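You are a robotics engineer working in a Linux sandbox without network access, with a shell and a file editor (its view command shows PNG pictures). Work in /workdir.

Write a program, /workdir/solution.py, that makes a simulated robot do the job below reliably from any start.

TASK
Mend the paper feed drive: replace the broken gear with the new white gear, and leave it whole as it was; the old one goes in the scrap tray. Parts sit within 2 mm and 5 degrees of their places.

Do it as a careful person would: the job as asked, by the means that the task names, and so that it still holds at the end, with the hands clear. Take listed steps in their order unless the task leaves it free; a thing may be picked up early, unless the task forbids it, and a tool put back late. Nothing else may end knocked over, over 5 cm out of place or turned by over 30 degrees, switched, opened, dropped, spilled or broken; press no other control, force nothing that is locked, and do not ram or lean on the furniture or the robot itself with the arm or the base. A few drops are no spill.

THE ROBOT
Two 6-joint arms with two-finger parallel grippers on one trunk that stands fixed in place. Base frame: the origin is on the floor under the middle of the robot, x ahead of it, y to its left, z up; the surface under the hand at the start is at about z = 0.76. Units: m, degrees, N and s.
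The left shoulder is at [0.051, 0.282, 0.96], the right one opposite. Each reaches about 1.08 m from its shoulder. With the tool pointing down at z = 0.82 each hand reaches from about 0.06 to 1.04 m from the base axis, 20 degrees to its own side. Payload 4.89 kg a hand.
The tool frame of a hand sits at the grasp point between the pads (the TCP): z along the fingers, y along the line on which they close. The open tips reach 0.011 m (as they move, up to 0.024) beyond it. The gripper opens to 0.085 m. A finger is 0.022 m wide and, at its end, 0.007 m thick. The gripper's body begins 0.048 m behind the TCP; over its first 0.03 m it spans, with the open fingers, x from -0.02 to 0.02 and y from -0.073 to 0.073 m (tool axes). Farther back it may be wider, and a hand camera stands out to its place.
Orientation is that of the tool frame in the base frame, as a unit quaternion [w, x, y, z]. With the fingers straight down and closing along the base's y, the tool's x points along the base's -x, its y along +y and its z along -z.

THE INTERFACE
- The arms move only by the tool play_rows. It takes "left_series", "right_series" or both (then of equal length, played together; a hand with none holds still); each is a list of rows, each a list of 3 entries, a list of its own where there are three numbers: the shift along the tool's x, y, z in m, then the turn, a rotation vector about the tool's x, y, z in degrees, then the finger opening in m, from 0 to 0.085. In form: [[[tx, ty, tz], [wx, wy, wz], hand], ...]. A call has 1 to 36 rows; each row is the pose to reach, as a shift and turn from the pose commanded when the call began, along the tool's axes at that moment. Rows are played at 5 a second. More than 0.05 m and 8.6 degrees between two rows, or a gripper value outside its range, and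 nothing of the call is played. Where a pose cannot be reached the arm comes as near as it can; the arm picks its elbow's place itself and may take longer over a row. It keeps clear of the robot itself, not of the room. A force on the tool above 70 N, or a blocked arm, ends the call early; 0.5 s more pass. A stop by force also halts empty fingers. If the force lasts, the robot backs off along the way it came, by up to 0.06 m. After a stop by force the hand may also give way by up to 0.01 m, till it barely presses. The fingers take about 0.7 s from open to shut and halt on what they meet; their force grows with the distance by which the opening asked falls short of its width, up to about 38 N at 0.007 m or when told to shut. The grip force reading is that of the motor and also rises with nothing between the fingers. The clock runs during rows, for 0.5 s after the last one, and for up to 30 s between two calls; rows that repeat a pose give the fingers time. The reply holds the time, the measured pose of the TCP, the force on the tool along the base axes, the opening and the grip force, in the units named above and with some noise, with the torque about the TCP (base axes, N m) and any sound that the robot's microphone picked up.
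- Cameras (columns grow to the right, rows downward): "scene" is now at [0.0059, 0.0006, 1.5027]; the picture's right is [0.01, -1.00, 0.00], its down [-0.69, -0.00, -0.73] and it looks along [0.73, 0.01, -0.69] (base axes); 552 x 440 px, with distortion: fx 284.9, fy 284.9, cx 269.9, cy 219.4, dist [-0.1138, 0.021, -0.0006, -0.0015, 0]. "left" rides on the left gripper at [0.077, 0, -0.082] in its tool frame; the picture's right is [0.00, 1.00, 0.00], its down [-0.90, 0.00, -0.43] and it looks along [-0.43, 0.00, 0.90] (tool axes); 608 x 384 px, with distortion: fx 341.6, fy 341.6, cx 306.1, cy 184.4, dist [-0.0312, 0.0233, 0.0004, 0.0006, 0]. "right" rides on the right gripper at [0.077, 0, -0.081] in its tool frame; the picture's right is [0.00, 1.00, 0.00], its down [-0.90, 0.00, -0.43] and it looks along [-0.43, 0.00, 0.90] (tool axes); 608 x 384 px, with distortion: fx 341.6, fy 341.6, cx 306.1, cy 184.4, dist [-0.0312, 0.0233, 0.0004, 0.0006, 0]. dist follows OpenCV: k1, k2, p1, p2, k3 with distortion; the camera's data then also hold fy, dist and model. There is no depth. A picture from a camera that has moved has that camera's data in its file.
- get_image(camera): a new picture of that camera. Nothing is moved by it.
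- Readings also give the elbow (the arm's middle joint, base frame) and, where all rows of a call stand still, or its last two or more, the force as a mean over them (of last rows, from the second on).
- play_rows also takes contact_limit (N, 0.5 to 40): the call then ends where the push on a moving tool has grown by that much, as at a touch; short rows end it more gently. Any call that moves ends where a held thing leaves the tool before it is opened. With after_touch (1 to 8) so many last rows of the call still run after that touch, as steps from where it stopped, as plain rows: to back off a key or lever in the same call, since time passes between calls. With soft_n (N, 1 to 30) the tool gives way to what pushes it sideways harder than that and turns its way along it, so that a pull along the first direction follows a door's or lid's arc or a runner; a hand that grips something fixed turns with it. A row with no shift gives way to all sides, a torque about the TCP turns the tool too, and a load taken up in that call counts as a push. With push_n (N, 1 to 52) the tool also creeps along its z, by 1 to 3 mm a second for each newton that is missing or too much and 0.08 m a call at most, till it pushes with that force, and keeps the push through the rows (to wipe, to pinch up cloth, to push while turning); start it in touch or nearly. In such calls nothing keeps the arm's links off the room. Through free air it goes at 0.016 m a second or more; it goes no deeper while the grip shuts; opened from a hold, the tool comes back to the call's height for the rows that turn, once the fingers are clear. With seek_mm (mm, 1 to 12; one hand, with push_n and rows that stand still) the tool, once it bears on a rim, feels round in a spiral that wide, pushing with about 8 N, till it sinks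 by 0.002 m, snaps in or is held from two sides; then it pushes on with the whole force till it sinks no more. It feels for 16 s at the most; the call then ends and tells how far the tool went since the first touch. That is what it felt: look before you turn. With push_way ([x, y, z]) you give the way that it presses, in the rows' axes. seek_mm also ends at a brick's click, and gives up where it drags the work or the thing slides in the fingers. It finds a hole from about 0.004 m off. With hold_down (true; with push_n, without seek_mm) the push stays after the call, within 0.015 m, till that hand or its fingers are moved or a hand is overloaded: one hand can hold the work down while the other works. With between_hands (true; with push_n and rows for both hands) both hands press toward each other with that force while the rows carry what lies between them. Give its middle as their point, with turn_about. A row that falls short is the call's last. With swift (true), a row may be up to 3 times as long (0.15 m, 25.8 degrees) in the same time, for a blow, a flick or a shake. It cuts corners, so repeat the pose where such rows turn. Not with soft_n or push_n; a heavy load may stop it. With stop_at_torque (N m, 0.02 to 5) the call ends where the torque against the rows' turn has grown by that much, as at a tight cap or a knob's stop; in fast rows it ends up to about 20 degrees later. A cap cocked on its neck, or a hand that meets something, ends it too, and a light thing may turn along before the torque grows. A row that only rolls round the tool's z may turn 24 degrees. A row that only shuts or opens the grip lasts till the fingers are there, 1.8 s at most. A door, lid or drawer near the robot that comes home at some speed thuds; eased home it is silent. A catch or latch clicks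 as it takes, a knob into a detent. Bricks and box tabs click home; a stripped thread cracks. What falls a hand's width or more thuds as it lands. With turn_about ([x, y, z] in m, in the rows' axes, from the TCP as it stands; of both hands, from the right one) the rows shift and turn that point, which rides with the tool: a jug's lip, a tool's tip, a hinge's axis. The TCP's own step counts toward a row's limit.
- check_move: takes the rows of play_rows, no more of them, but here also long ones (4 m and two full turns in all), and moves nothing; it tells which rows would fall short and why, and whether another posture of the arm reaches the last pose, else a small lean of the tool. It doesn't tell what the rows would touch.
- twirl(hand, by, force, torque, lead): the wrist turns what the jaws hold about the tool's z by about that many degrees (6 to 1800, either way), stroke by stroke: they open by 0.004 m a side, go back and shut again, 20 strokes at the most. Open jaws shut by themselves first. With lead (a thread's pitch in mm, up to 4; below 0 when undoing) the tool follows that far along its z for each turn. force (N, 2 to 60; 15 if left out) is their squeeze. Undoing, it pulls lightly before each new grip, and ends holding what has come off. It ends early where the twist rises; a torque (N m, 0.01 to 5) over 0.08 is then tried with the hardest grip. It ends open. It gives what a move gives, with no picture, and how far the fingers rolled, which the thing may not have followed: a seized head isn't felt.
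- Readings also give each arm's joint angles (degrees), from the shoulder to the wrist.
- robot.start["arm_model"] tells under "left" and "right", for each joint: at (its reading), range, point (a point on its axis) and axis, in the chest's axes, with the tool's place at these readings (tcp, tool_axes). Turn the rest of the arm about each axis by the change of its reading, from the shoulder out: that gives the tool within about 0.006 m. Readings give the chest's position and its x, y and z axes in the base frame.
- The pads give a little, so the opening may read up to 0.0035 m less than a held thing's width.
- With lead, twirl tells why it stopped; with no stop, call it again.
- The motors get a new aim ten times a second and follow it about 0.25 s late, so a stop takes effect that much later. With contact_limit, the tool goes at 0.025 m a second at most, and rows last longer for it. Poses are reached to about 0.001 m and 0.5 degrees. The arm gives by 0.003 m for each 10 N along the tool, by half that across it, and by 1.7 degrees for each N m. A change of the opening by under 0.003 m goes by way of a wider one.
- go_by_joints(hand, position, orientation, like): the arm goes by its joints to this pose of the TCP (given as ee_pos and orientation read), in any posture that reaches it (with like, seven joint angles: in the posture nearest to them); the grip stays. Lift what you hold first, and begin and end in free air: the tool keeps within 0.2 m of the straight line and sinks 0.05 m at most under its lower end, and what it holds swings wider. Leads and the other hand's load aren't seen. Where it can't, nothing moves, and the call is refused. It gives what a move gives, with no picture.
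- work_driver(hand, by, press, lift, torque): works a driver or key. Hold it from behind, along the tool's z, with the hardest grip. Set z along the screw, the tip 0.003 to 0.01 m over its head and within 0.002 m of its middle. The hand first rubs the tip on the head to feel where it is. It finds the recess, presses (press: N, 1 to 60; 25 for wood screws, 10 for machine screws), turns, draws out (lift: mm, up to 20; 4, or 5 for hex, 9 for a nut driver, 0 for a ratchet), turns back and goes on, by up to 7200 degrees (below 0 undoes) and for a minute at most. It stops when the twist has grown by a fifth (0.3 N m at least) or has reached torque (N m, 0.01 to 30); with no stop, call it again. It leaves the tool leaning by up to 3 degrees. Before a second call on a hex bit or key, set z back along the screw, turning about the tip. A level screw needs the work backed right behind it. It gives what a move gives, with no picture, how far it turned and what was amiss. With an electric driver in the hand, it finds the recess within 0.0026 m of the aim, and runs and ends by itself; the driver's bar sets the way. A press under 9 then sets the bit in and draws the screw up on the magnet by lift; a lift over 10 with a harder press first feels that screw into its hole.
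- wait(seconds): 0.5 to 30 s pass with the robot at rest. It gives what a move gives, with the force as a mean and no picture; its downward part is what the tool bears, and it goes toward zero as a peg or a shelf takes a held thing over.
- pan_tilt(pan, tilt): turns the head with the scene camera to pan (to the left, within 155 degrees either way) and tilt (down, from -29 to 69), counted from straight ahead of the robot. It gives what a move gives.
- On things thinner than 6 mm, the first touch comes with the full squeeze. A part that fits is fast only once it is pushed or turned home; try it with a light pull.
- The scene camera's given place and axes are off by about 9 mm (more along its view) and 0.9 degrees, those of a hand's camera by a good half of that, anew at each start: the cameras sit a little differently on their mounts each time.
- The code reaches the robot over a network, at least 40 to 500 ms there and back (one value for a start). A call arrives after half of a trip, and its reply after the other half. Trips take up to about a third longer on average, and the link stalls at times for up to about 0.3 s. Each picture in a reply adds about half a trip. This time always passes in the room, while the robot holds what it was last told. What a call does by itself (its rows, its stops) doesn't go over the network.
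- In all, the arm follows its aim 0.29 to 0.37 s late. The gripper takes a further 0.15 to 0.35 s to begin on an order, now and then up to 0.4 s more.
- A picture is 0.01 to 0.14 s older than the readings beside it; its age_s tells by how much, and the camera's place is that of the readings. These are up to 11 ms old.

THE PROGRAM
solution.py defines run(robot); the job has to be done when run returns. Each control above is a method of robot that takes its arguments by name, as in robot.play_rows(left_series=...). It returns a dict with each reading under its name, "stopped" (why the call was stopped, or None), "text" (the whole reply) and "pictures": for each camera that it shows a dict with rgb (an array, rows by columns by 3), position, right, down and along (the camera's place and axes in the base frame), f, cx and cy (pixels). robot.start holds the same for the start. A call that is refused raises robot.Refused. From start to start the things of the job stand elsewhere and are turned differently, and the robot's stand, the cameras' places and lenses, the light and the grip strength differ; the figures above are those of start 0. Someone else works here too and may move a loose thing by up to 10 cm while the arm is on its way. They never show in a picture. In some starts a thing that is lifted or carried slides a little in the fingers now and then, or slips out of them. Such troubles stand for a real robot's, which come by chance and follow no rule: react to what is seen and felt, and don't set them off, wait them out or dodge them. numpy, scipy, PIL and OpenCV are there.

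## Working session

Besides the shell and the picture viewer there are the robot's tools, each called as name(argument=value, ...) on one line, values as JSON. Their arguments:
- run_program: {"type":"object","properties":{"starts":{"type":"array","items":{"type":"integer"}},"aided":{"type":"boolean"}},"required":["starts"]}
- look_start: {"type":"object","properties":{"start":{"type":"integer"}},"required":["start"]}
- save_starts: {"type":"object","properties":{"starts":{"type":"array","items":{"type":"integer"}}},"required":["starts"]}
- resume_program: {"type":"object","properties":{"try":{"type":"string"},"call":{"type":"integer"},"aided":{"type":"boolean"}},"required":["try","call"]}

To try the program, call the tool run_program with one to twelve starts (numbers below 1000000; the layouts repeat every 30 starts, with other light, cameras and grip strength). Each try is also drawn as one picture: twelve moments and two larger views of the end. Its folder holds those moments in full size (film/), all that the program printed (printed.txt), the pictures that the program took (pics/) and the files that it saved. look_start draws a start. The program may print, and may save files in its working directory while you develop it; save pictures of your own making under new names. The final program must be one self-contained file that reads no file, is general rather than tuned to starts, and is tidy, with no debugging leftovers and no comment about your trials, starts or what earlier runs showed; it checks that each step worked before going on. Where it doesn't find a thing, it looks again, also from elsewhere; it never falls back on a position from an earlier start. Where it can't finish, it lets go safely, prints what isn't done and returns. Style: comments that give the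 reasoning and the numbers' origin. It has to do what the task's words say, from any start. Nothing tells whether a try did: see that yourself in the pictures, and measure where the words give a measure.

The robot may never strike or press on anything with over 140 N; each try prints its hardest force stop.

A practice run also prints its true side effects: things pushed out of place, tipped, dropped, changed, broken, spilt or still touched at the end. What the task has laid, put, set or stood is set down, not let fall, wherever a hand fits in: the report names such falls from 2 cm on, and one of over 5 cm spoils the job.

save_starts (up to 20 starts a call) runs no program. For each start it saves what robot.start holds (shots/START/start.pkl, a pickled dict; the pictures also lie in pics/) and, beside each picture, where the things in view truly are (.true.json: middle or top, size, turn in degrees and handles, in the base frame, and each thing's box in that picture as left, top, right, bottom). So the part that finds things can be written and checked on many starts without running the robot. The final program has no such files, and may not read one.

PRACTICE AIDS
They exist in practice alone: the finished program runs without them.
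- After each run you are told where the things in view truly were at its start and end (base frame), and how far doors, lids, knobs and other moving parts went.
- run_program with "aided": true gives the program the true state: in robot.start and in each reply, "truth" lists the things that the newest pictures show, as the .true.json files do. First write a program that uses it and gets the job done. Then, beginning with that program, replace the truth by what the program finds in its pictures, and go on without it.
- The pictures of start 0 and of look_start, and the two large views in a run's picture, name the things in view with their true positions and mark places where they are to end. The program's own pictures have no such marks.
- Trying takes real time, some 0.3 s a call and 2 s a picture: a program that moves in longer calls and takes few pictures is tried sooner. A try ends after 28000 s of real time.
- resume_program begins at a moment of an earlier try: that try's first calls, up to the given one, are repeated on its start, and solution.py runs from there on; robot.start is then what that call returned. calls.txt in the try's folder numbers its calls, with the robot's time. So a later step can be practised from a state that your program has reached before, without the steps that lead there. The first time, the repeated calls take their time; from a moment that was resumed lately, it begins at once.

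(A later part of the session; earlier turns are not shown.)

```bash
cd /workdir && cat reach.py && cat dim1.py && cat dim4.py && cat mont.py && cat tab.py && python tab.py
```

```text
from lib import *
import glob
def margin(side,p,R):
    sg=1 if side=='left' else -1
    base=np.array([0.06,0.42*sg,0.96]); z=R[:,2]
    W=p-0.242*z-base
    r=np.hypot(W[0],W[1]); a=np.arctan2(W[1],W[0])+sg*np.arcsin(0.133/r)
    n=np.array([-np.sin(a),np.cos(a),0]); u=np.array([np.cos(a),np.sin(a),0])
    a5=np.cross(z,n); a5/=np.linalg.norm(a5)
    Q=W-0.1*a5
    return 0.817-np.hypot(Q@u,Q[2])
def dl(yaw,lean): return down(yaw,-lean)
if __name__=='__main__':
  print(margin('left',np.array([0.4978,0.2578,1.1338]),down()),0.817-np.sqrt(.425**2+.392**2+2*.425*.392*np.cos(np.radians(97))))
  for s in range(20):
    T={}
    for c in ['scene','left','right']:
        for t in json.load(open(f'shots/{s}/pics/000_{c}.true.json'))['things']:
            if 'centre' in t: T[t['name']]=t
    P=lambda n,z:np.array(T[n]['centre'][:2]+[z])
    out=f'{s:2d} '
    def rad(side,p): return np.degrees(np.arctan2(p[1]-(0.42 if side=='left' else -0.42),p[0]-0.06))
    b=T['gear peg board'];pegs=[np.array(b['centre'][:2]+[0.82])+0.0537*np.array([np.cos(a),np.sin(a),0]) for a in np.radians(b['yaw']+np.array([45,135,225]))]
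    for nm,src,dst in (('blue',P('blue gear',0.87),pegs),('white',P('broken gear',0.865),[P('white gear',0.82)]),('old',P('broken gear',0.865),[P('scrap tray',0.82)] if 'scrap tray' in T else [])):
        if not dst: continue
        out+=' | '+nm
        for side in ('left','right'):
            out+=' '+side[0]+':'
            for lean in (0,10,20):
                m=min(margin(side,src,dl(-90 if side=='left' else 90,lean)),max(margin(side,q,dl(rad(side,q),lean)) for q in dst))
                out+='%4d'%(m*1000)
    print(out)
from v_core import *
import pickle
np.set_printoptions(suppress=True,linewidth=200,precision=2)
L=[e for e in pickle.load(open('runs/005_start0/log.pkl','rb')) if e['tag']=='open']+[e for e in pickle.load(open('runs/007_start0/log.pkl','rb')) if e['tag']=='bare']
m=np.load('m0.npy'); m=np.r_[m[:3]*1000,np.degrees(m[3:])]
V=[View(e['pic'],e['w'],m) for e in L]
P0=dict(px=34,py=75,pt=2,cx=9,c0=70,c1=86,cz=3,l0=-33.5,l1=-30,l2=37.5,l3=67.5,bx=44,by=95,bz=-36,sx=22,sy=86,sz=-2)
names=list(P0)
def model(P,eye):
    E=[];
    def add(n,a,b,k): 
        a=np.array(a,float);b=np.array(b,float)
        E.append(np.hstack([(a+(b-a)*((np.arange(k)+.5)/k)[:,None])*MM,np.tile(unit(b-a),(k,1))]))
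    for s in (1,-1):
        if s*eye[0]<0.036: add('p',(s*P['px'],-69,0),(s*P['px'],69,0),50)
        else: add('p',(s*P['px'],-69,-P['pt']),(s*P['px'],69,-P['pt']),50);add('p',(s*P['px'],-69,0),(s*P['px'],69,0),50)
        for t in (1,-1):
            if s*eye[1]<0.077: add('p',(t*12,s*P['py'],0),(t*28,s*P['py'],0),8)
            z=P['cz'] if t*eye[0]<0.009 else 0
            add('c',(t*P['cx'],s*71,z),(t*P['cx'],s*(85 if z else 74.5),z),7)
        add('c',(-8,s*P['c0'],P['cz'] if s*eye[1]>0.07 else 0),(8,s*P['c0'],P['cz'] if s*eye[1]>0.07 else 0),8)
    add('l',(P['l1'],39,0),(P['l1'],66,0),14)
    for k in ('l2','l3'): add('l',(-33,P[k],0),(-30.7,P[k],0),3)
    return np.vstack(E)
pose=flat(0.79,0.0195,0.803,0.3)
P=dict(P0)
free=['px','py','pt','cx','c0','cz','l1','l2','l3']
for it,reach in enumerate((6,4,3,2,2,1.5,1.5)):
    M=[];I=[]
    for v in V:
        eye=pose.inv()(v.camera.p); E=model(P,eye)
        hull=[pose(np.vstack([circle(22,14),circle(22,19),circle(7,31)])+[0,-0.0325,0]),pose(np.vstack([circle(20,8),circle(20,13),circle(7,26)])+[0,-0.004,0])]
        mask=v.hidden|v.silhouette(hull,7)
        seen=v.shows(v.project(pose(E[:,:3])),mask)
        M.append(find_edges(v,pose,E,reach,mask,2));I.append((eye,seen))
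    def res(x):
        Q=dict(P); 
        if it>1: Q.update({k:P[k]+d for k,d in zip(free,x[12:])})
        ps=pose.nudged(x[6:12]);r=[]
        for v,mt,(eye,seen) in zip(V,M,I):
            v.remount(m+x[:6]); r.append(misfit(v,ps,(model(Q,eye)[seen,:3],)+mt[1:])*mt[3])
        return np.concatenate(r+[x*0.01])
    r=least_squares(res,np.zeros(12+len(free)),loss='cauchy',f_scale=reach/8);x=r.x
    res(x);m=m+x[:6];pose=pose.nudged(x[6:12]);P.update({k:P[k]+d for k,d in zip(free,x[12:])})
    print(reach,m,pose.p*1000,Rotation.from_matrix(pose.R).as_rotvec(degrees=True),np.median(abs(r.fun)).round(3),{k:round(float(P[k]),2) for k in free})
np.save('m1.npy',m); pickle.dump((pose.p,pose.R),open('pose0.pkl','wb'))
for v,mt in zip(V,M):
    rr=least_squares(lambda x:misfit(v,pose.nudged(x),mt)*mt[3],np.zeros(6),loss='cauchy',f_scale=0.2)
    print(rr.x,np.median(abs(rr.fun)).round(3))
out=[]
for i in (1,2,4,13):
    v=V[i];im=cv2.resize(v.rgb.astype(np.uint8),None,fx=1.5,fy=1.5,interpolation=cv2.INTER_CUBIC)
    cs,_=cv2.findContours(cv2.resize(v.hidden,None,fx=1.5,fy=1.5),0,1);cv2.drawContours(im,cs,-1,(255,0,255),1)
    for p,e in zip(v.project(pose(M[i][0])),misfit(v,pose,M[i])):
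        cv2.circle(im,tuple(np.round(((p+.5)*1.5-.5)*16).astype(int)),16,(0,255,0) if abs(e)<0.4 else (255,0,0),-1,16,4)
    out.append(im[::-1,::-1])
cv2.imwrite('pics/m1.png',np.vstack([np.hstack(out[:2]),np.hstack(out[2:])])[...,::-1])
from v_core import *
import pickle,sys
np.set_printoptions(suppress=True,linewidth=200,precision=2)
ld=lambda n:pickle.load(open(f'runs/{n}_start0/log.pkl','rb'))
A,B,C,D=ld('005'),ld('006'),ld('007'),ld('010')
m=np.load('m1.npy'); drive=Pose(*pickle.load(open('pose0.pkl','rb')))
def toothed(N,rp,z,ph,add=0.8,ded=1.0,w=0.25):
    out=[]
    for frac,r,sl in ((0,rp+add,None),(0.5,rp-ded,None),(w,rp,-1),(-w,rp,1)):
        a=np.radians(ph)+(np.arange(N)+frac)*2*np.pi/N
        e=np.column_stack([np.cos(a),np.sin(a),0*a]);t=np.cross(UP,e)
        out.append(np.hstack([(e*r+UP*z)*MM,t if sl is None else unit(e+sl*0.4*t)]))
    return np.vstack(out)
def fit(E,model,P,free,pose,occ=lambda v:v.hidden,reaches=(2,1.5,1.5,1,1,1),name='m1',run=0.5):
    V=[View(e['pic'],e['w'],m) for e in E]
    for reach in reaches:
        M=[];I=[]
        for v in V:
            eye=pose.inv()(v.camera.p); Ed=model(P,eye); mask=occ(v)
            seen=v.shows(v.project(pose(Ed[:,:3])),mask)
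            M.append(find_edges(v,pose,Ed,reach,mask,run));I.append((eye,seen))
        def res(x):
            Q=dict(P); Q.update({k:P[k]+d for k,d in zip(free,x)})
            return np.concatenate([misfit(v,pose,(model(Q,eye)[seen,:3],)+mt[1:])*mt[3] for v,mt,(eye,seen) in zip(V,M,I)]+[x*0.05])
        r=least_squares(res,np.zeros(len(free)),loss='cauchy',f_scale=0.3,diff_step=None);P.update({k:P[k]+d for k,d in zip(free,r.x)})
    print(np.median(abs(r.fun)).round(3),{k:round(float(P[k]),2) for k in free})
    out=[]
    for v,mt,(eye,seen) in list(zip(V,M,I))[:3]:
        pts=model(P,eye)[seen,:3];px=v.project(pose(pts));c=np.round((px.min(0)+px.max(0))/2).astype(int);h=int(np.ptp(px,axis=0).max()/2+8);s=600/(2*h)
        im=cv2.warpAffine(v.rgb,np.array([[s,0,-(c[0]-h)*s],[0,s,-(c[1]-h)*s]]),(600,600),flags=cv2.INTER_CUBIC).clip(0,255).astype(np.uint8)
        for p,e in zip(px,misfit(v,pose,(pts,)+mt[1:])):
            cv2.circle(im,tuple(np.round((p-c+h)*s*16).astype(int)),24,(0,255,0) if abs(e)<0.4 else (255,0,0),-1,16,4)
        out.append(im[::-1,::-1])
    while len(out)<3: out.append(out[0]*0)
    return np.hstack(out)
if __name__=='__main__':
  op=[e for e in A if e['tag']=='open']
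  def blue(P,eye):
    E=np.vstack([toothed(56,P['rp'],P['zw'],P['ph'],P['add'],P['ded'],P['w']),ring(P['rh'],P['zh'],40)]);E[:,:2]+=np.array([P['x'],P['y']])*MM;return E
  def white(P,eye):
    E=np.vstack([toothed(50,P['rp'],P['zw'],P['ph'],P['add'],P['ded'],P['w']),toothed(16,P['rh'],P['zh'],P['ph2']),ring(P['rb'],P['zh'],16)]);E[:,:2]+=np.array([P['x'],P['y']])*MM;return E
  o=[]
  for ph in (0,3.2):
    im=fit([op[i] for i in (4,1,8,0,2,3,5,6,7)],blue,dict(rp=22.4,zw=18.5,ph=90+ph,add=.8,ded=1,w=.25,rh=7,zh=28,x=0,y=-32.4),['x','y','zw','zh','ph','rh','add','ded','w'],drive)
    o.append(im)
  for ph in (0,3.6):
    im=fit([op[i] for i in (4,1,8,0,2,3,5,6,7)],white,dict(rp=20,zw=13,ph=90+ph,ph2=90,add=.8,ded=1,w=.25,rh=6.4,rb=2,zh=23,x=0,y=-3.6),['x','y','zw','zh','ph','ph2','rh','add','ded','w'],drive)
    o.append(im)
  cv2.imwrite('pics/m1.png',np.vstack(o)[...,::-1][:, :1200])
import sys
from PIL import Image, ImageDraw
def mont(files,out,cols=3,rot=True,scale=1,crop=None):
    ims=[]
    for f in files:
        im=Image.open(f).convert('RGB')
        if crop: im=im.crop(crop)
        if rot and 'scene' not in f and 'film' not in f: im=im.rotate(180)
        if scale!=1: im=im.resize((int(im.width*scale),int(im.height*scale)),Image.BICUBIC)
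        ImageDraw.Draw(im).text((2,2),'/'.join(f.split('/')[-3:]),fill=(255,255,0))
        ims.append(im)
    w=max(i.width for i in ims);h=max(i.height for i in ims)
    W=Image.new('RGB',(w*cols,h*((len(ims)+cols-1)//cols)))
    for i,im in enumerate(ims): W.paste(im,(w*(i%cols),h*(i//cols)))
    W.save(out)
if __name__=='__main__':
    import argparse
    a=argparse.ArgumentParser();a.add_argument('out');a.add_argument('f',nargs='+');a.add_argument('-c',type=int,default=3);a.add_argument('-s',type=float,default=1);a.add_argument('-n',action='store_true');a.add_argument('-b',default=None)
    a=a.parse_args();mont(a.f,a.out,a.c,not a.n,a.s,tuple(map(int,a.b.split(','))) if a.b else None)
import json,glob,pickle,sys
for s in sorted(int(x.split('/')[-1]) for x in glob.glob('shots/*')):
    T={}
    for c in ['scene','left','right']:
        for t in json.load(open(f'shots/{s}/pics/000_{c}.true.json'))['things']:
            if 'centre' in t: T[t['name']]=t
    d=pickle.load(open(f'shots/{s}/start.pkl','rb'))
    print('---',s,d['left_ee_pos'],d['right_ee_pos'],d['head pan, tilt'],d['chest position'])
    for k,t in sorted(T.items()):
        print('   ',k,t['centre'],t['size'],t['yaw'],t['tilt'],t['foot_top_z'])
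--- 0 [0.4978, 0.2578, 1.1338] [0.5985, -0.1949, 1.1246] [0.4, 43.3] [0.0, -0.0, 0.9601]
    black gear [0.79, 0.043, 0.81] [0.039, 0.039, 0.014] -90.0 0 [0.803, 0.817]
    blue gear [0.79, -0.012, 0.816] [0.044, 0.044, 0.027] -90.0 0 [0.803, 0.83]
    broken gear [0.79, 0.016, 0.814] [0.039, 0.039, 0.022] -90.0 0 [0.803, 0.825]
    clear gear cover [0.79, 0.02, 0.82] [0.12, 0.054, 0.036] -90.0 0 [0.802, 0.838]
    gear peg board [0.695, 0.22, 0.768] [0.136, 0.136, 0.016] -71.0 0 [0.76, 0.776]
    scrap tray [0.721, -0.245, 0.772] [0.13, 0.1, 0.024] -92.0 0 [0.76, 0.784]
    white gear [0.672, 0.172, 0.777] [0.039, 0.039, 0.022] -71.0 0 [0.766, 0.788]
--- 1 [0.6608, 0.4054, 1.0773] [0.5487, -0.1152, 1.0594] [-1.9, 37.4] [-0.0003, 0.0001, 0.9601]
    black gear [0.74, 0.143, 0.81] [0.039, 0.039, 0.014] -90.0 0 [0.803, 0.817]
    blue gear [0.74, 0.088, 0.816] [0.044, 0.044, 0.027] -90.0 0 [0.803, 0.83]
    broken gear [0.74, 0.116, 0.814] [0.039, 0.039, 0.022] -90.0 0 [0.803, 0.825]
    clear gear cover [0.74, 0.12, 0.82] [0.12, 0.054, 0.036] -90.0 0 [0.802, 0.838]
    gear peg board [0.69, 0.383, 0.768] [0.136, 0.136, 0.016] -68.0 0 [0.76, 0.776]
    leaflet [0.934, 0.281, 0.893] [0.42, 0.193, 0.265] -92.0 0 [0.76, 1.025]
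    printer module [0.858, -0.219, 0.779] [0.071, 0.062, 0.032] 88.0 180 [0.763, 0.795]
    scrap tray [0.647, -0.141, 0.772] [0.13, 0.1, 0.024] -112.0 0 [0.76, 0.784]
    small module board [0.877, -0.219, 0.786] [0.054, 0.011, 0.004] 88.0 180 [0.784, 0.788]
    white gear [0.669, 0.334, 0.777] [0.039, 0.039, 0.022] -68.0 0 [0.766, 0.788]
--- 2 [0.5947, 0.2336, 1.0606] [0.5853, -0.3466, 1.0576] [-13.1, 30.3] [-0.0, -0.0, 0.96]
    black gear [0.84, -0.007, 0.81] [0.039, 0.039, 0.014] -90.0 0 [0.803, 0.817]
    blue gear [0.84, -0.062, 0.816] [0.044, 0.044, 0.027] -90.0 0 [0.803, 0.83]
    broken gear [0.84, -0.034, 0.814] [0.039, 0.039, 0.022] -90.0 0 [0.803, 0.825]
    clear gear cover [0.84, -0.03, 0.82] [0.12, 0.054, 0.036] -90.0 0 [0.802, 0.838]
    gear peg board [0.769, 0.231, 0.768] [0.136, 0.136, 0.016] -78.0 0 [0.76, 0.776]
    scrap tray [0.786, -0.324, 0.772] [0.13, 0.1, 0.024] -109.0 0 [0.76, 0.784]
    white gear [0.74, 0.186, 0.777] [0.039, 0.039, 0.022] -78.0 0 [0.766, 0.788]
--- 3 [0.6557, 0.4597, 1.0633] [0.541, -0.1465, 1.123] [15.2, 43.7] [0.0001, 0.0, 0.96]
    black gear [0.79, 0.143, 0.81] [0.039, 0.039, 0.014] -90.0 0 [0.803, 0.817]
    blue gear [0.79, 0.088, 0.816] [0.044, 0.044, 0.027] -90.0 0 [0.803, 0.83]
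    broken gear [0.79, 0.116, 0.814] [0.039, 0.039, 0.022] -90.0 0 [0.803, 0.825]
    clear gear cover [0.79, 0.12, 0.82] [0.12, 0.054, 0.036] -90.0 0 [0.802, 0.838]
    gear peg board [0.727, 0.387, 0.768] [0.136, 0.136, 0.016] -90.0 0 [0.76, 0.776]
    leaflet [0.977, 0.27, 0.893] [0.42, 0.193, 0.265] -87.0 0 [0.76, 1.025]
    white gear [0.689, 0.349, 0.777] [0.039, 0.039, 0.022] -90.0 0 [0.766, 0.788]
--- 4 [0.6875, 0.374, 1.0597] [0.5248, -0.1965, 1.1072] [0.2, 42.1] [0.0, -0.0, 0.9599]
    black gear [0.84, -0.007, 0.81] [0.039, 0.039, 0.014] -90.0 0 [0.803, 0.817]
    blue gear [0.84, -0.062, 0.816] [0.044, 0.044, 0.027] -90.0 0 [0.803, 0.83]
    broken gear [0.84, -0.034, 0.814] [0.039, 0.039, 0.022] -90.0 0 [0.803, 0.825]
    clear gear cover [0.84, -0.03, 0.82] [0.12, 0.054, 0.036] -90.0 0 [0.802, 0.838]
    gear peg board [0.788, 0.226, 0.768] [0.136, 0.136, 0.016] -120.0 0 [0.76, 0.776]
    leaflet [1.004, 0.13, 0.893] [0.42, 0.193, 0.265] -91.0 0 [0.76, 1.025]
    scrap tray [0.736, -0.04, 0.775] [0.13, 0.1, 0.024] -129.0 3 [0.76, 0.791]
    white gear [0.735, 0.212, 0.777] [0.039, 0.039, 0.022] -120.0 0 [0.766, 0.788]
--- 5 [0.515, 0.2218, 1.124] [0.6386, -0.3588, 1.0567] [-9.4, 35.2] [-0.0001, 0.0001, 0.9599]
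    black gear [0.79, -0.007, 0.81] [0.039, 0.039, 0.014] -90.0 0 [0.803, 0.817]
    blue gear [0.79, -0.062, 0.816] [0.044, 0.044, 0.027] -90.0 0 [0.803, 0.83]
    broken gear [0.79, -0.034, 0.814] [0.039, 0.039, 0.022] -90.0 0 [0.803, 0.825]
    clear gear cover [0.79, -0.03, 0.82] [0.12, 0.054, 0.036] -90.0 0 [0.802, 0.838]
    gear peg board [0.668, 0.206, 0.768] [0.136, 0.136, 0.016] -93.0 0 [0.76, 0.776]
    printer module [0.975, -0.45, 0.779] [0.071, 0.062, 0.032] 90.0 180 [0.763, 0.795]
    scrap tray [0.692, -0.289, 0.772] [0.13, 0.1, 0.024] -70.0 0 [0.76, 0.784]
    small module board [0.995, -0.371, 0.786] [0.054, 0.011, 0.004] 89.0 180 [0.784, 0.788]
    white gear [0.628, 0.17, 0.777] [0.039, 0.039, 0.022] -93.0 0 [0.766, 0.788]
--- 6 [0.5013, 0.33, 1.1105] [0.471, -0.0578, 1.1285] [17.0, 45.3] [0.0, -0.0, 0.9599]
    black gear [0.79, 0.143, 0.81] [0.039, 0.039, 0.014] -90.0 0 [0.803, 0.817]
    blue gear [0.79, 0.088, 0.816] [0.044, 0.044, 0.027] -90.0 0 [0.803, 0.83]
    broken gear [0.79, 0.116, 0.814] [0.039, 0.039, 0.022] -90.0 0 [0.803, 0.825]
    clear gear cover [0.79, 0.12, 0.82] [0.12, 0.054, 0.036] -90.0 0 [0.802, 0.838]
    gear peg board [0.718, 0.392, 0.768] [0.136, 0.136, 0.016] -94.0 0 [0.76, 0.776]
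    scrap tray [0.695, 0.033, 0.775] [0.13, 0.1, 0.024] 58.0 3 [0.76, 0.791]
    white gear [0.677, 0.357, 0.777] [0.039, 0.039, 0.022] -94.0 0 [0.766, 0.788]
--- 7 [0.6435, 0.4693, 1.0684] [0.6369, -0.1933, 1.028] [9.4, 42.7] [0.0001, 0.0001, 0.96]
    black gear [0.84, 0.143, 0.81] [0.039, 0.039, 0.014] -90.0 0 [0.803, 0.817]
    blue gear [0.84, 0.088, 0.816] [0.044, 0.044, 0.027] -90.0 0 [0.803, 0.83]
    broken gear [0.84, 0.116, 0.814] [0.039, 0.039, 0.022] -90.0 0 [0.803, 0.825]
    clear gear cover [0.84, 0.12, 0.82] [0.12, 0.054, 0.036] -90.0 0 [0.802, 0.838]
    gear peg board [0.764, 0.376, 0.768] [0.136, 0.136, 0.016] -108.0 0 [0.76, 0.776]
    printer module [0.959, -0.299, 0.779] [0.071, 0.062, 0.032] 88.0 180 [0.763, 0.795]
    scrap tray [0.745, -0.08, 0.772] [0.13, 0.1, 0.024] -94.0 0 [0.76, 0.784]
    small module board [0.978, -0.3, 0.786] [0.054, 0.011, 0.004] 88.0 180 [0.784, 0.788]
    white gear [0.716, 0.352, 0.777] [0.039, 0.039, 0.022] -108.0 0 [0.766, 0.788]
--- 8 [0.6254, 0.3486, 1.121] [0.552, -0.0983, 1.1205] [13.3, 45.7] [0.0001, -0.0003, 0.9599]
    black gear [0.74, 0.143, 0.81] [0.039, 0.039, 0.014] -90.0 0 [0.803, 0.817]
    blue gear [0.74, 0.088, 0.816] [0.044, 0.044, 0.027] -90.0 0 [0.803, 0.83]
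    broken gear [0.74, 0.116, 0.814] [0.039, 0.039, 0.022] -90.0 0 [0.803, 0.825]
    clear gear cover [0.74, 0.12, 0.82] [0.12, 0.054, 0.036] -90.0 0 [0.802, 0.838]
    gear peg board [0.698, 0.388, 0.768] [0.136, 0.136, 0.016] -123.0 0 [0.76, 0.776]
    leaflet [0.926, 0.324, 0.893] [0.42, 0.193, 0.265] -86.0 0 [0.76, 1.025]
    scrap tray [0.725, -0.111, 0.772] [0.13, 0.1, 0.024] -105.0 0 [0.76, 0.784]
    white gear [0.645, 0.377, 0.777] [0.039, 0.039, 0.022] -123.0 0 [0.766, 0.788]
--- 9 [0.5283, 0.3006, 1.1195] [0.5459, -0.2503, 1.1227] [4.6, 42.6] [0.0001, -0.0001, 0.96]
    black gear [0.84, 0.043, 0.81] [0.039, 0.039, 0.014] -90.0 0 [0.803, 0.817]
    blue gear [0.84, -0.012, 0.816] [0.044, 0.044, 0.027] -90.0 0 [0.803, 0.83]
    broken gear [0.84, 0.016, 0.814] [0.039, 0.039, 0.022] -90.0 0 [0.803, 0.825]
    clear gear cover [0.84, 0.02, 0.82] [0.12, 0.054, 0.036] -90.0 0 [0.802, 0.838]
    gear peg board [0.797, 0.27, 0.768] [0.136, 0.136, 0.016] -104.0 0 [0.76, 0.776]
    white gear [0.75, 0.242, 0.777] [0.039, 0.039, 0.022] -104.0 0 [0.766, 0.788]
--- 10 [0.5133, 0.2251, 1.1298] [0.5371, -0.1606, 1.1264] [-3.9, 45.9] [-0.0001, -0.0001, 0.9598]
    black gear [0.74, 0.043, 0.81] [0.039, 0.039, 0.014] -90.0 0 [0.803, 0.817]
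    blue gear [0.74, -0.012, 0.816] [0.044, 0.044, 0.027] -90.0 0 [0.803, 0.83]
    broken gear [0.74, 0.016, 0.814] [0.039, 0.039, 0.022] -90.0 0 [0.803, 0.825]
    clear gear cover [0.74, 0.02, 0.82] [0.12, 0.054, 0.036] -90.0 0 [0.802, 0.838]
    gear peg board [0.699, 0.246, 0.768] [0.136, 0.136, 0.016] -98.0 0 [0.76, 0.776]
    scrap tray [0.643, -0.192, 0.772] [0.13, 0.1, 0.024] -61.0 0 [0.76, 0.784]
    white gear [0.656, 0.214, 0.777] [0.039, 0.039, 0.022] -98.0 0 [0.766, 0.788]
--- 11 [0.4892, 0.2734, 1.1208] [0.5619, -0.2486, 1.0438] [-3.7, 40.4] [-0.0001, -0.0001, 0.9602]
    black gear [0.79, 0.093, 0.81] [0.039, 0.039, 0.014] -90.0 0 [0.803, 0.817]
    blue gear [0.79, 0.038, 0.816] [0.044, 0.044, 0.027] -90.0 0 [0.803, 0.83]
    broken gear [0.79, 0.066, 0.814] [0.039, 0.039, 0.022] -90.0 0 [0.803, 0.825]
    clear gear cover [0.79, 0.07, 0.82] [0.12, 0.054, 0.036] -90.0 0 [0.802, 0.838]
    gear peg board [0.737, 0.281, 0.768] [0.136, 0.136, 0.016] -79.0 0 [0.76, 0.776]
    printer module [0.908, -0.269, 0.779] [0.071, 0.062, 0.032] 88.0 180 [0.763, 0.795]
    scrap tray [0.759, -0.228, 0.772] [0.13, 0.1, 0.024] -107.0 0 [0.76, 0.784]
    small module board [0.927, -0.269, 0.786] [0.054, 0.011, 0.004] 88.0 180 [0.784, 0.788]
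    white gear [0.708, 0.236, 0.777] [0.039, 0.039, 0.022] -79.0 0 [0.766, 0.788]
--- 12 [0.5225, 0.2032, 1.0293] [0.5869, -0.3119, 1.0808] [2.8, 43.2] [-0.0, 0.0001, 0.9598]
    black gear [0.84, -0.057, 0.81] [0.039, 0.039, 0.014] -90.0 0 [0.803, 0.817]
    blue gear [0.84, -0.112, 0.816] [0.044, 0.044, 0.027] -90.0 0 [0.803, 0.83]
    broken gear [0.84, -0.084, 0.814] [0.039, 0.039, 0.022] -90.0 0 [0.803, 0.825]
    clear gear cover [0.84, -0.08, 0.82] [0.12, 0.054, 0.036] -90.0 0 [0.802, 0.838]
    gear peg board [0.794, 0.156, 0.768] [0.136, 0.136, 0.016] -103.0 0 [0.76, 0.776]
    scrap tray [0.746, -0.056, 0.776] [0.13, 0.1, 0.024] -50.0 3 [0.76, 0.791]
    white gear [0.748, 0.127, 0.777] [0.039, 0.039, 0.022] -103.0 0 [0.766, 0.788]
--- 13 [0.5511, 0.3288, 1.0838] [0.5516, -0.0991, 1.042] [-2.0, 53.8] [0.0001, 0.0001, 0.96]
    black gear [0.84, 0.143, 0.81] [0.039, 0.039, 0.014] -90.0 0 [0.803, 0.817]
    blue gear [0.84, 0.088, 0.816] [0.044, 0.044, 0.027] -90.0 0 [0.803, 0.83]
    broken gear [0.84, 0.116, 0.814] [0.039, 0.039, 0.022] -90.0 0 [0.803, 0.825]
    clear gear cover [0.84, 0.12, 0.82] [0.12, 0.054, 0.036] -90.0 0 [0.802, 0.838]
    gear peg board [0.765, 0.343, 0.768] [0.136, 0.136, 0.016] -115.0 0 [0.76, 0.776]
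    scrap tray [0.736, -0.062, 0.772] [0.13, 0.1, 0.024] -68.0 0 [0.76, 0.784]
    white gear [0.714, 0.325, 0.777] [0.039, 0.039, 0.022] -115.0 0 [0.766, 0.788]
--- 14 [0.5481, 0.1177, 1.133] [0.6191, -0.295, 1.0388] [-5.3, 40.4] [-0.0, 0.0001, 0.96]
    black gear [0.89, -0.057, 0.81] [0.039, 0.039, 0.014] -90.0 0 [0.803, 0.817]
    blue gear [0.89, -0.112, 0.816] [0.044, 0.044, 0.027] -90.0 0 [0.803, 0.83]
    broken gear [0.89, -0.084, 0.814] [0.039, 0.039, 0.022] -90.0 0 [0.803, 0.825]
    clear gear cover [0.89, -0.08, 0.82] [0.12, 0.054, 0.036] -90.0 0 [0.802, 0.838]
    gear peg board [0.8, 0.127, 0.768] [0.136, 0.136, 0.016] -117.0 0 [0.76, 0.776]
    scrap tray [0.814, -0.284, 0.772] [0.13, 0.1, 0.024] -59.0 0 [0.76, 0.784]
    white gear [0.749, 0.11, 0.777] [0.039, 0.039, 0.022] -117.0 0 [0.766, 0.788]
--- 15 [0.53, 0.1824, 1.1318] [0.5825, -0.2898, 1.0434] [0.2, 46.1] [0.0, 0.0001, 0.96]
    black gear [0.74, -0.007, 0.81] [0.039, 0.039, 0.014] -90.0 0 [0.803, 0.817]
    blue gear [0.74, -0.062, 0.816] [0.044, 0.044, 0.027] -90.0 0 [0.803, 0.83]
    broken gear [0.74, -0.034, 0.814] [0.039, 0.039, 0.022] -90.0 0 [0.803, 0.825]
    clear gear cover [0.74, -0.03, 0.82] [0.12, 0.054, 0.036] -90.0 0 [0.802, 0.838]
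    gear peg board [0.672, 0.225, 0.768] [0.136, 0.136, 0.016] -107.0 0 [0.76, 0.776]
    printer module [0.926, -0.37, 0.779] [0.071, 0.062, 0.032] 89.0 180 [0.763, 0.795]
    scrap tray [0.648, -0.181, 0.772] [0.13, 0.1, 0.024] -65.0 0 [0.76, 0.784]
    small module board [0.878, -0.45, 0.786] [0.054, 0.011, 0.004] 88.0 180 [0.784, 0.788]
    white gear [0.624, 0.2, 0.777] [0.039, 0.039, 0.022] -107.0 0 [0.766, 0.788]
--- 16 [0.5279, 0.1882, 1.1175] [0.5793, -0.2237, 1.0406] [1.2, 46.2] [0.0001, -0.0001, 0.9599]
    black gear [0.79, 0.043, 0.81] [0.039, 0.039, 0.014] -90.0 0 [0.803, 0.817]
    blue gear [0.79, -0.012, 0.816] [0.044, 0.044, 0.027] -90.0 0 [0.803, 0.83]
    broken gear [0.79, 0.016, 0.814] [0.039, 0.039, 0.022] -90.0 0 [0.803, 0.825]
    clear gear cover [0.79, 0.02, 0.82] [0.12, 0.054, 0.036] -90.0 0 [0.802, 0.838]
    gear peg board [0.76, 0.23, 0.768] [0.136, 0.136, 0.016] -69.0 0 [0.76, 0.776]
    printer module [0.908, -0.319, 0.779] [0.071, 0.062, 0.032] 88.0 180 [0.763, 0.795]
    scrap tray [0.699, -0.235, 0.772] [0.13, 0.1, 0.024] -90.0 0 [0.76, 0.784]
    small module board [0.927, -0.319, 0.786] [0.054, 0.011, 0.004] 88.0 180 [0.784, 0.788]
    white gear [0.738, 0.181, 0.777] [0.039, 0.039, 0.022] -69.0 0 [0.766, 0.788]
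--- 17 [0.5409, 0.1471, 1.1099] [0.5903, -0.3317, 1.0275] [-12.0, 43.9] [0.0, 0.0, 0.9601]
    black gear [0.84, -0.007, 0.81] [0.039, 0.039, 0.014] -90.0 0 [0.803, 0.817]
    blue gear [0.84, -0.062, 0.816] [0.044, 0.044, 0.027] -90.0 0 [0.803, 0.83]
    broken gear [0.84, -0.034, 0.814] [0.039, 0.039, 0.022] -90.0 0 [0.803, 0.825]
    clear gear cover [0.84, -0.03, 0.82] [0.12, 0.054, 0.036] -90.0 0 [0.802, 0.838]
    gear peg board [0.792, 0.151, 0.768] [0.136, 0.136, 0.016] -83.0 0 [0.76, 0.776]
    printer module [0.958, -0.369, 0.779] [0.071, 0.062, 0.032] 88.0 180 [0.763, 0.795]
    scrap tray [0.785, -0.301, 0.772] [0.13, 0.1, 0.024] -119.0 0 [0.76, 0.784]
    white gear [0.759, 0.108, 0.777] [0.039, 0.039, 0.022] -83.0 0 [0.766, 0.788]
--- 18 [0.6055, 0.2287, 1.0853] [0.6437, -0.3092, 1.1125] [-8.5, 44.3] [0.0, -0.0, 0.96]
    black gear [0.84, -0.007, 0.81] [0.039, 0.039, 0.014] -90.0 0 [0.803, 0.817]
    blue gear [0.84, -0.062, 0.816] [0.044, 0.044, 0.027] -90.0 0 [0.803, 0.83]
    broken gear [0.84, -0.034, 0.814] [0.039, 0.039, 0.022] -90.0 0 [0.803, 0.825]
    clear gear cover [0.84, -0.03, 0.82] [0.12, 0.054, 0.036] -90.0 0 [0.802, 0.838]
    gear peg board [0.731, 0.176, 0.768] [0.136, 0.136, 0.016] -104.0 0 [0.76, 0.776]
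    scrap tray [0.794, -0.296, 0.772] [0.13, 0.1, 0.024] -121.0 0 [0.76, 0.784]
    white gear [0.685, 0.148, 0.777] [0.039, 0.039, 0.022] -104.0 0 [0.766, 0.788]
--- 19 [0.5826, 0.3578, 1.0525] [0.6558, -0.2215, 1.0388] [-6.6, 34.9] [0.0001, 0.0002, 0.9601]
    black gear [0.79, 0.043, 0.81] [0.039, 0.039, 0.014] -90.0 0 [0.803, 0.817]
    blue gear [0.79, -0.012, 0.816] [0.044, 0.044, 0.027] -90.0 0 [0.803, 0.83]
    broken gear [0.79, 0.016, 0.814] [0.039, 0.039, 0.022] -90.0 0 [0.803, 0.825]
    clear gear cover [0.79, 0.02, 0.82] [0.12, 0.054, 0.036] -90.0 0 [0.802, 0.838]
    gear peg board [0.698, 0.267, 0.768] [0.136, 0.136, 0.016] -107.0 0 [0.76, 0.776]
    leaflet [0.949, 0.199, 0.893] [0.42, 0.193, 0.265] -85.0 0 [0.76, 1.025]
    printer module [0.976, -0.32, 0.779] [0.071, 0.062, 0.032] 89.0 180 [0.763, 0.795]
    scrap tray [0.685, -0.056, 0.772] [0.13, 0.1, 0.024] 103.0 0 [0.76, 0.784]
    small module board [0.995, -0.321, 0.786] [0.054, 0.011, 0.004] 89.0 180 [0.784, 0.788]
    white gear [0.651, 0.242, 0.777] [0.039, 0.039, 0.022] -107.0 0 [0.766, 0.788]
```

```bash
cd /workdir && ls runs/ runs/005_start0 runs/005_start0/pics runs/010_start0/pics start0/pics && cat e3.py e7.py && cat shots/0/pics/000_scene.true.json | head -60
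```

```text
runs/:
002_start1
003_start0
004_start0
005_start0
006_start0
007_start0
008_start0
009_start0
010_start0

runs/005_start0:
calls.txt
film
film.png
log.pkl
pics
printed.txt
solution.py

runs/005_start0/pics:
000_left.json
000_left.png
000_right.json
000_right.png
000_scene.json
000_scene.png
006_left.json
006_left.png
008_left.json
008_left.png
011_left.json
011_left.png
017_left.json
017_left.png
021_left.json
021_left.png
026_left.json
026_left.png
028_left.json
028_left.png
031_left.json
031_left.png
034_left.json
034_left.png
038_left.json
038_left.png
041_left.json
041_left.png
045_left.json
045_left.png
049_left.json
049_left.png
052_left.json
052_left.png
056_left.json
056_left.png
060_left.json
060_left.png
064_left.json
064_left.png

runs/010_start0/pics:
210_left.json
210_left.png
214_left.json
214_left.png
221_left.json
221_left.png
223_left.json
223_left.png
226_left.json
226_left.png
229_left.json
229_left.png
232_left.json
232_left.png
234_left.json
234_left.png
236_left.json
236_left.png
243_left.json
243_left.png
250_left.json
250_left.png
258_left.json
258_left.png
266_left.json
266_left.png
273_left.json
273_left.png
281_left.json
281_left.png

start0/pics:
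000_left.json
000_left.png
000_right.json
000_right.png
000_scene.json
000_scene.png
def run(robot):
  try:
    L=Arm(robot,'left'); D=down(-90)
    G=('blue gear','broken gear','black gear','white gear')
    L.go([0.79,-0.0125,0.89],D,g=0.056)
    exact(L,np.array([0.79,-0.0125,0.86]),D); L.say('over'); L.pic('over blue')
    exact(L,np.array([0.79,-0.0125,0.828]),D,step=0.01); L.say('down')
    L.go(g=0.0,hold=2); L.say('grip'); L.pic('blue held'); tr(L.last,*G)
    for dz in (0.003,0.005,0.012,0.025):
        L.go(L.p+[0,0,dz],step=0.004,hold=2); L.say('lift')
    L.pic('blue held'); tr(L.last,*G)
    a=np.radians(-71+135); peg=np.array([0.695,0.22])+0.0537*np.array([np.cos(a),np.sin(a)])
    L.go([*peg,L.p[2]],step=0.03); exact(L,np.array([*peg,0.81]),D); L.pic('blue held'); tr(L.last,*G)
    L.go([*peg,0.785],step=0.002,contact_limit=4,hold=0); L.say('touch'); L.pic('blue held'); tr(L.last,*G)
    L.go(g=0.056,hold=2); L.say('open')
    L.go([*peg,0.83],step=0.01); L.pic('blue peg'); tr(L.last,*G)
    L.go([*peg,0.87]); L.go([0.79,0.0162,0.87])
    exact(L,np.array([0.79,0.0162,0.86]),D,g=0.052); L.pic('over broken')
    exact(L,np.array([0.79,0.0162,0.827]),D,step=0.01); L.say('down')
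    L.go(g=0.0,hold=2); L.say('grip'); L.pic('broken held'); tr(L.last,*G)
    for dz in (0.003,0.005,0.012,0.025):
        L.go(L.p+[0,0,dz],step=0.004,hold=2); L.say('lift')
    L.pic('broken held'); tr(L.last,*G)
    L.go([0.721,-0.2,L.p[2]],step=0.03); L.go([0.721,-0.23,0.81],step=0.02,hold=2); L.say('tray'); L.pic('broken held'); tr(L.last,*G)
    L.go([0.721,-0.23,0.783],step=0.002,contact_limit=4); L.say('touch')
    L.go(g=0.052,hold=2); L.go(L.p+[0,0,0.06],step=0.02); L.pic('tray'); tr(L.last,*G)
    L.go(L.p+[0,0,0.04],g=0.085)
    c=np.array([0.79,0.01,0.81])
    for d,yaw,lean in ((0.15,-90,0),(0.16,-45,0),(0.16,0,-25),(0.16,0,0),(0.16,45,0)):
        L.look(c,d,down(yaw,lean)); L.wait(); L.pic('bare')
    L.go([0.672,0.172,0.87],D,g=0.052)
    exact(L,np.array([0.672,0.172,0.825]),D); L.pic('over white')
    exact(L,np.array([0.672,0.172,0.79]),D,step=0.01); L.say('down')
    L.go(g=0.0,hold=2); L.say('grip'); L.pic('white held'); tr(L.last,*G)
    L.go(L.p+[0,0,0.02],step=0.004); L.go([0.672,0.172,0.865],step=0.02)
    exact(L,np.array([0.79,0.0162,0.865]),D); L.pic('white held'); tr(L.last,*G)
    exact(L,np.array([0.79,0.0162,0.856]),D); L.say('ready')
  finally: dump()
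def run(robot):
  try:
    L=Arm(robot,'left'); D=down(-90); L.g=0
    G=('blue gear','white gear'); C=('clear gear cover',)
    L.go(g=0.052,hold=1); L.go([0.79,0.0162,0.87],D,step=0.01); L.pic('white in'); tr(L.last,*G)
    peg=[0.719,0.268]
    L.go([*peg,0.87],g=0.056); L.go([*peg,0.83],hold=2); L.pic('blue peg'); L.go([*peg,0.79],step=0.01,hold=2); L.say('down')
    L.go(g=0.0,hold=2); L.say('grip'); L.go([*peg,0.81],step=0.005); L.go([*peg,0.87]); L.go([0.79,-0.0125,0.87],hold=3); L.say('over'); L.pic('blue held'); tr(L.last,*G)
    L.go([0.79,-0.0125,0.8245],step=0.002,contact_limit=6); L.say('touch'); L.pic('ins'); tr(L.last,*G)
    L.go(g=0.056,hold=1); L.go([0.79,-0.0125,0.87],step=0.01); L.pic('blue in'); tr(L.last,*G)
    L.go([0.671,0.0,0.87],g=0.075); L.go([0.671,0.0,0.785],step=0.02,hold=2); L.say('down'); L.pic('cover table')
    L.go(g=0.0,hold=2); L.say('grip'); L.pic('cover held'); tr(L.last,*C)
    L.go([0.671,0.0,0.87],step=0.02,hold=2); L.pic('cover held'); tr(L.last,*C)
    L.go([0.79,0.02,0.87],step=0.02,hold=3); L.say('over'); L.pic('cover held'); tr(L.last,*C)
    for dx,dy in ((0,0),(0.0015,0),(0,0.0015),(0.003,0),(0,0.003),(0,-0.0045)):
        L.go([0.79+dx,0.02+dy,0.84],D,step=0.01,hold=2); L.say('ready %s'%[dx,dy])
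        L.go([0.79+dx,0.02+dy,0.822],step=0.002,contact_limit=4); L.say(' touch'); 
        L.wait(); L.say(' wait')
        L.go([0.79+dx,0.02+dy,0.822],step=0.001,contact_limit=20); L.say(' push'); L.wait(); L.say(' wait'); L.pic('cover in'); tr(L.last,*C)
        L.go(L.p+[0,0,0.015],step=0.003,hold=1); L.say(' up')
  finally: dump()
{"time_s": 0.0, "things": [{"name": "black gear", "centre": [0.79, 0.043, 0.81], "size": [0.039, 0.039, 0.014], "yaw": -90.0, "tilt": 0, "foot_top_z": [0.803, 0.817], "box": [253, 210, 263, 218]}, {"name": "white gear", "centre": [0.672, 0.172, 0.777], "size": [0.039, 0.039, 0.022], "yaw": -71.0, "tilt": 0, "foot_top_z": [0.766, 0.788], "box": [214, 239, 227, 249]}, {"name": "blue gear", "centre": [0.79, -0.012, 0.816], "size": [0.044, 0.044, 0.027], "yaw": -90.0, "tilt": 0, "foot_top_z": [0.803, 0.83], "box": [268, 207, 281, 216]}, {"name": "clear gear cover", "centre": [0.79, 0.02, 0.82], "size": [0.12, 0.054, 0.036], "yaw": -90.0, "tilt": 0, "foot_top_z": [0.802, 0.838], "box": [248, 203, 282, 219]}, {"name": "broken gear", "centre": [0.79, 0.016, 0.814], "size": [0.039, 0.039, 0.022], "yaw": -90.0, "tilt": 0, "foot_top_z": [0.803, 0.825], "box": [260, 209, 270, 216]}, {"name": "scrap tray", "top": [0.721, -0.245, 0.764], "size": [0.114, 0.084], "yaw": -92.0}, {"name": "scrap tray", "centre": [0.721, -0.245, 0.772], "size": [0.13, 0.1, 0.024], "yaw": -92.0, "tilt": 0, "foot_top_z": [0.76, 0.784], "box": [320, 221, 360, 246]}, {"name": "gear peg board", "centre": [0.695, 0.22, 0.768], "size": [0.136, 0.136, 0.016], "yaw": -71.0, "tilt": 0, "foot_top_z": [0.76, 0.776], "box": [186, 223, 231, 260]}]}
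```

View /workdir/start0/pics/000_scene.png

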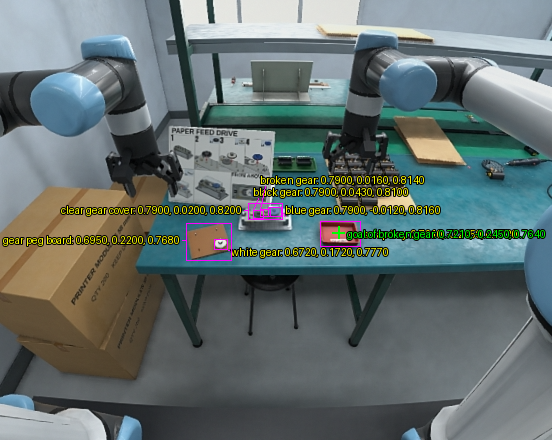

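```bash
cd /workdir && python mont.py pics/a.png runs/005_start0/pics/0{06,08,11,17,21,26,28,31,34}_left.png -c 3 && python mont.py pics/b.png runs/010_start0/pics/{210,214,221,223,226,229,232,234,236}_left.png -c 3 && ls runs/003_start0/pics runs/006_start0/pics runs/007_start0/pics | grep png
```

```text
000_left.png
000_right.png
000_scene.png
002_left.png
005_left.png
007_left.png
009_left.png
012_left.png
014_left.png
018_left.png
020_left.png
022_left.png
025_left.png
027_left.png
030_left.png
032_left.png
035_left.png
037_left.png
041_left.png
043_left.png
046_left.png
072_left.png
079_left.png
086_left.png
093_left.png
096_left.png
099_left.png
108_left.png
115_left.png
121_left.png
124_left.png
126_left.png
131_left.png
135_left.png
139_left.png
142_left.png
145_left.png
149_left.png
152_left.png
156_left.png
160_left.png
```

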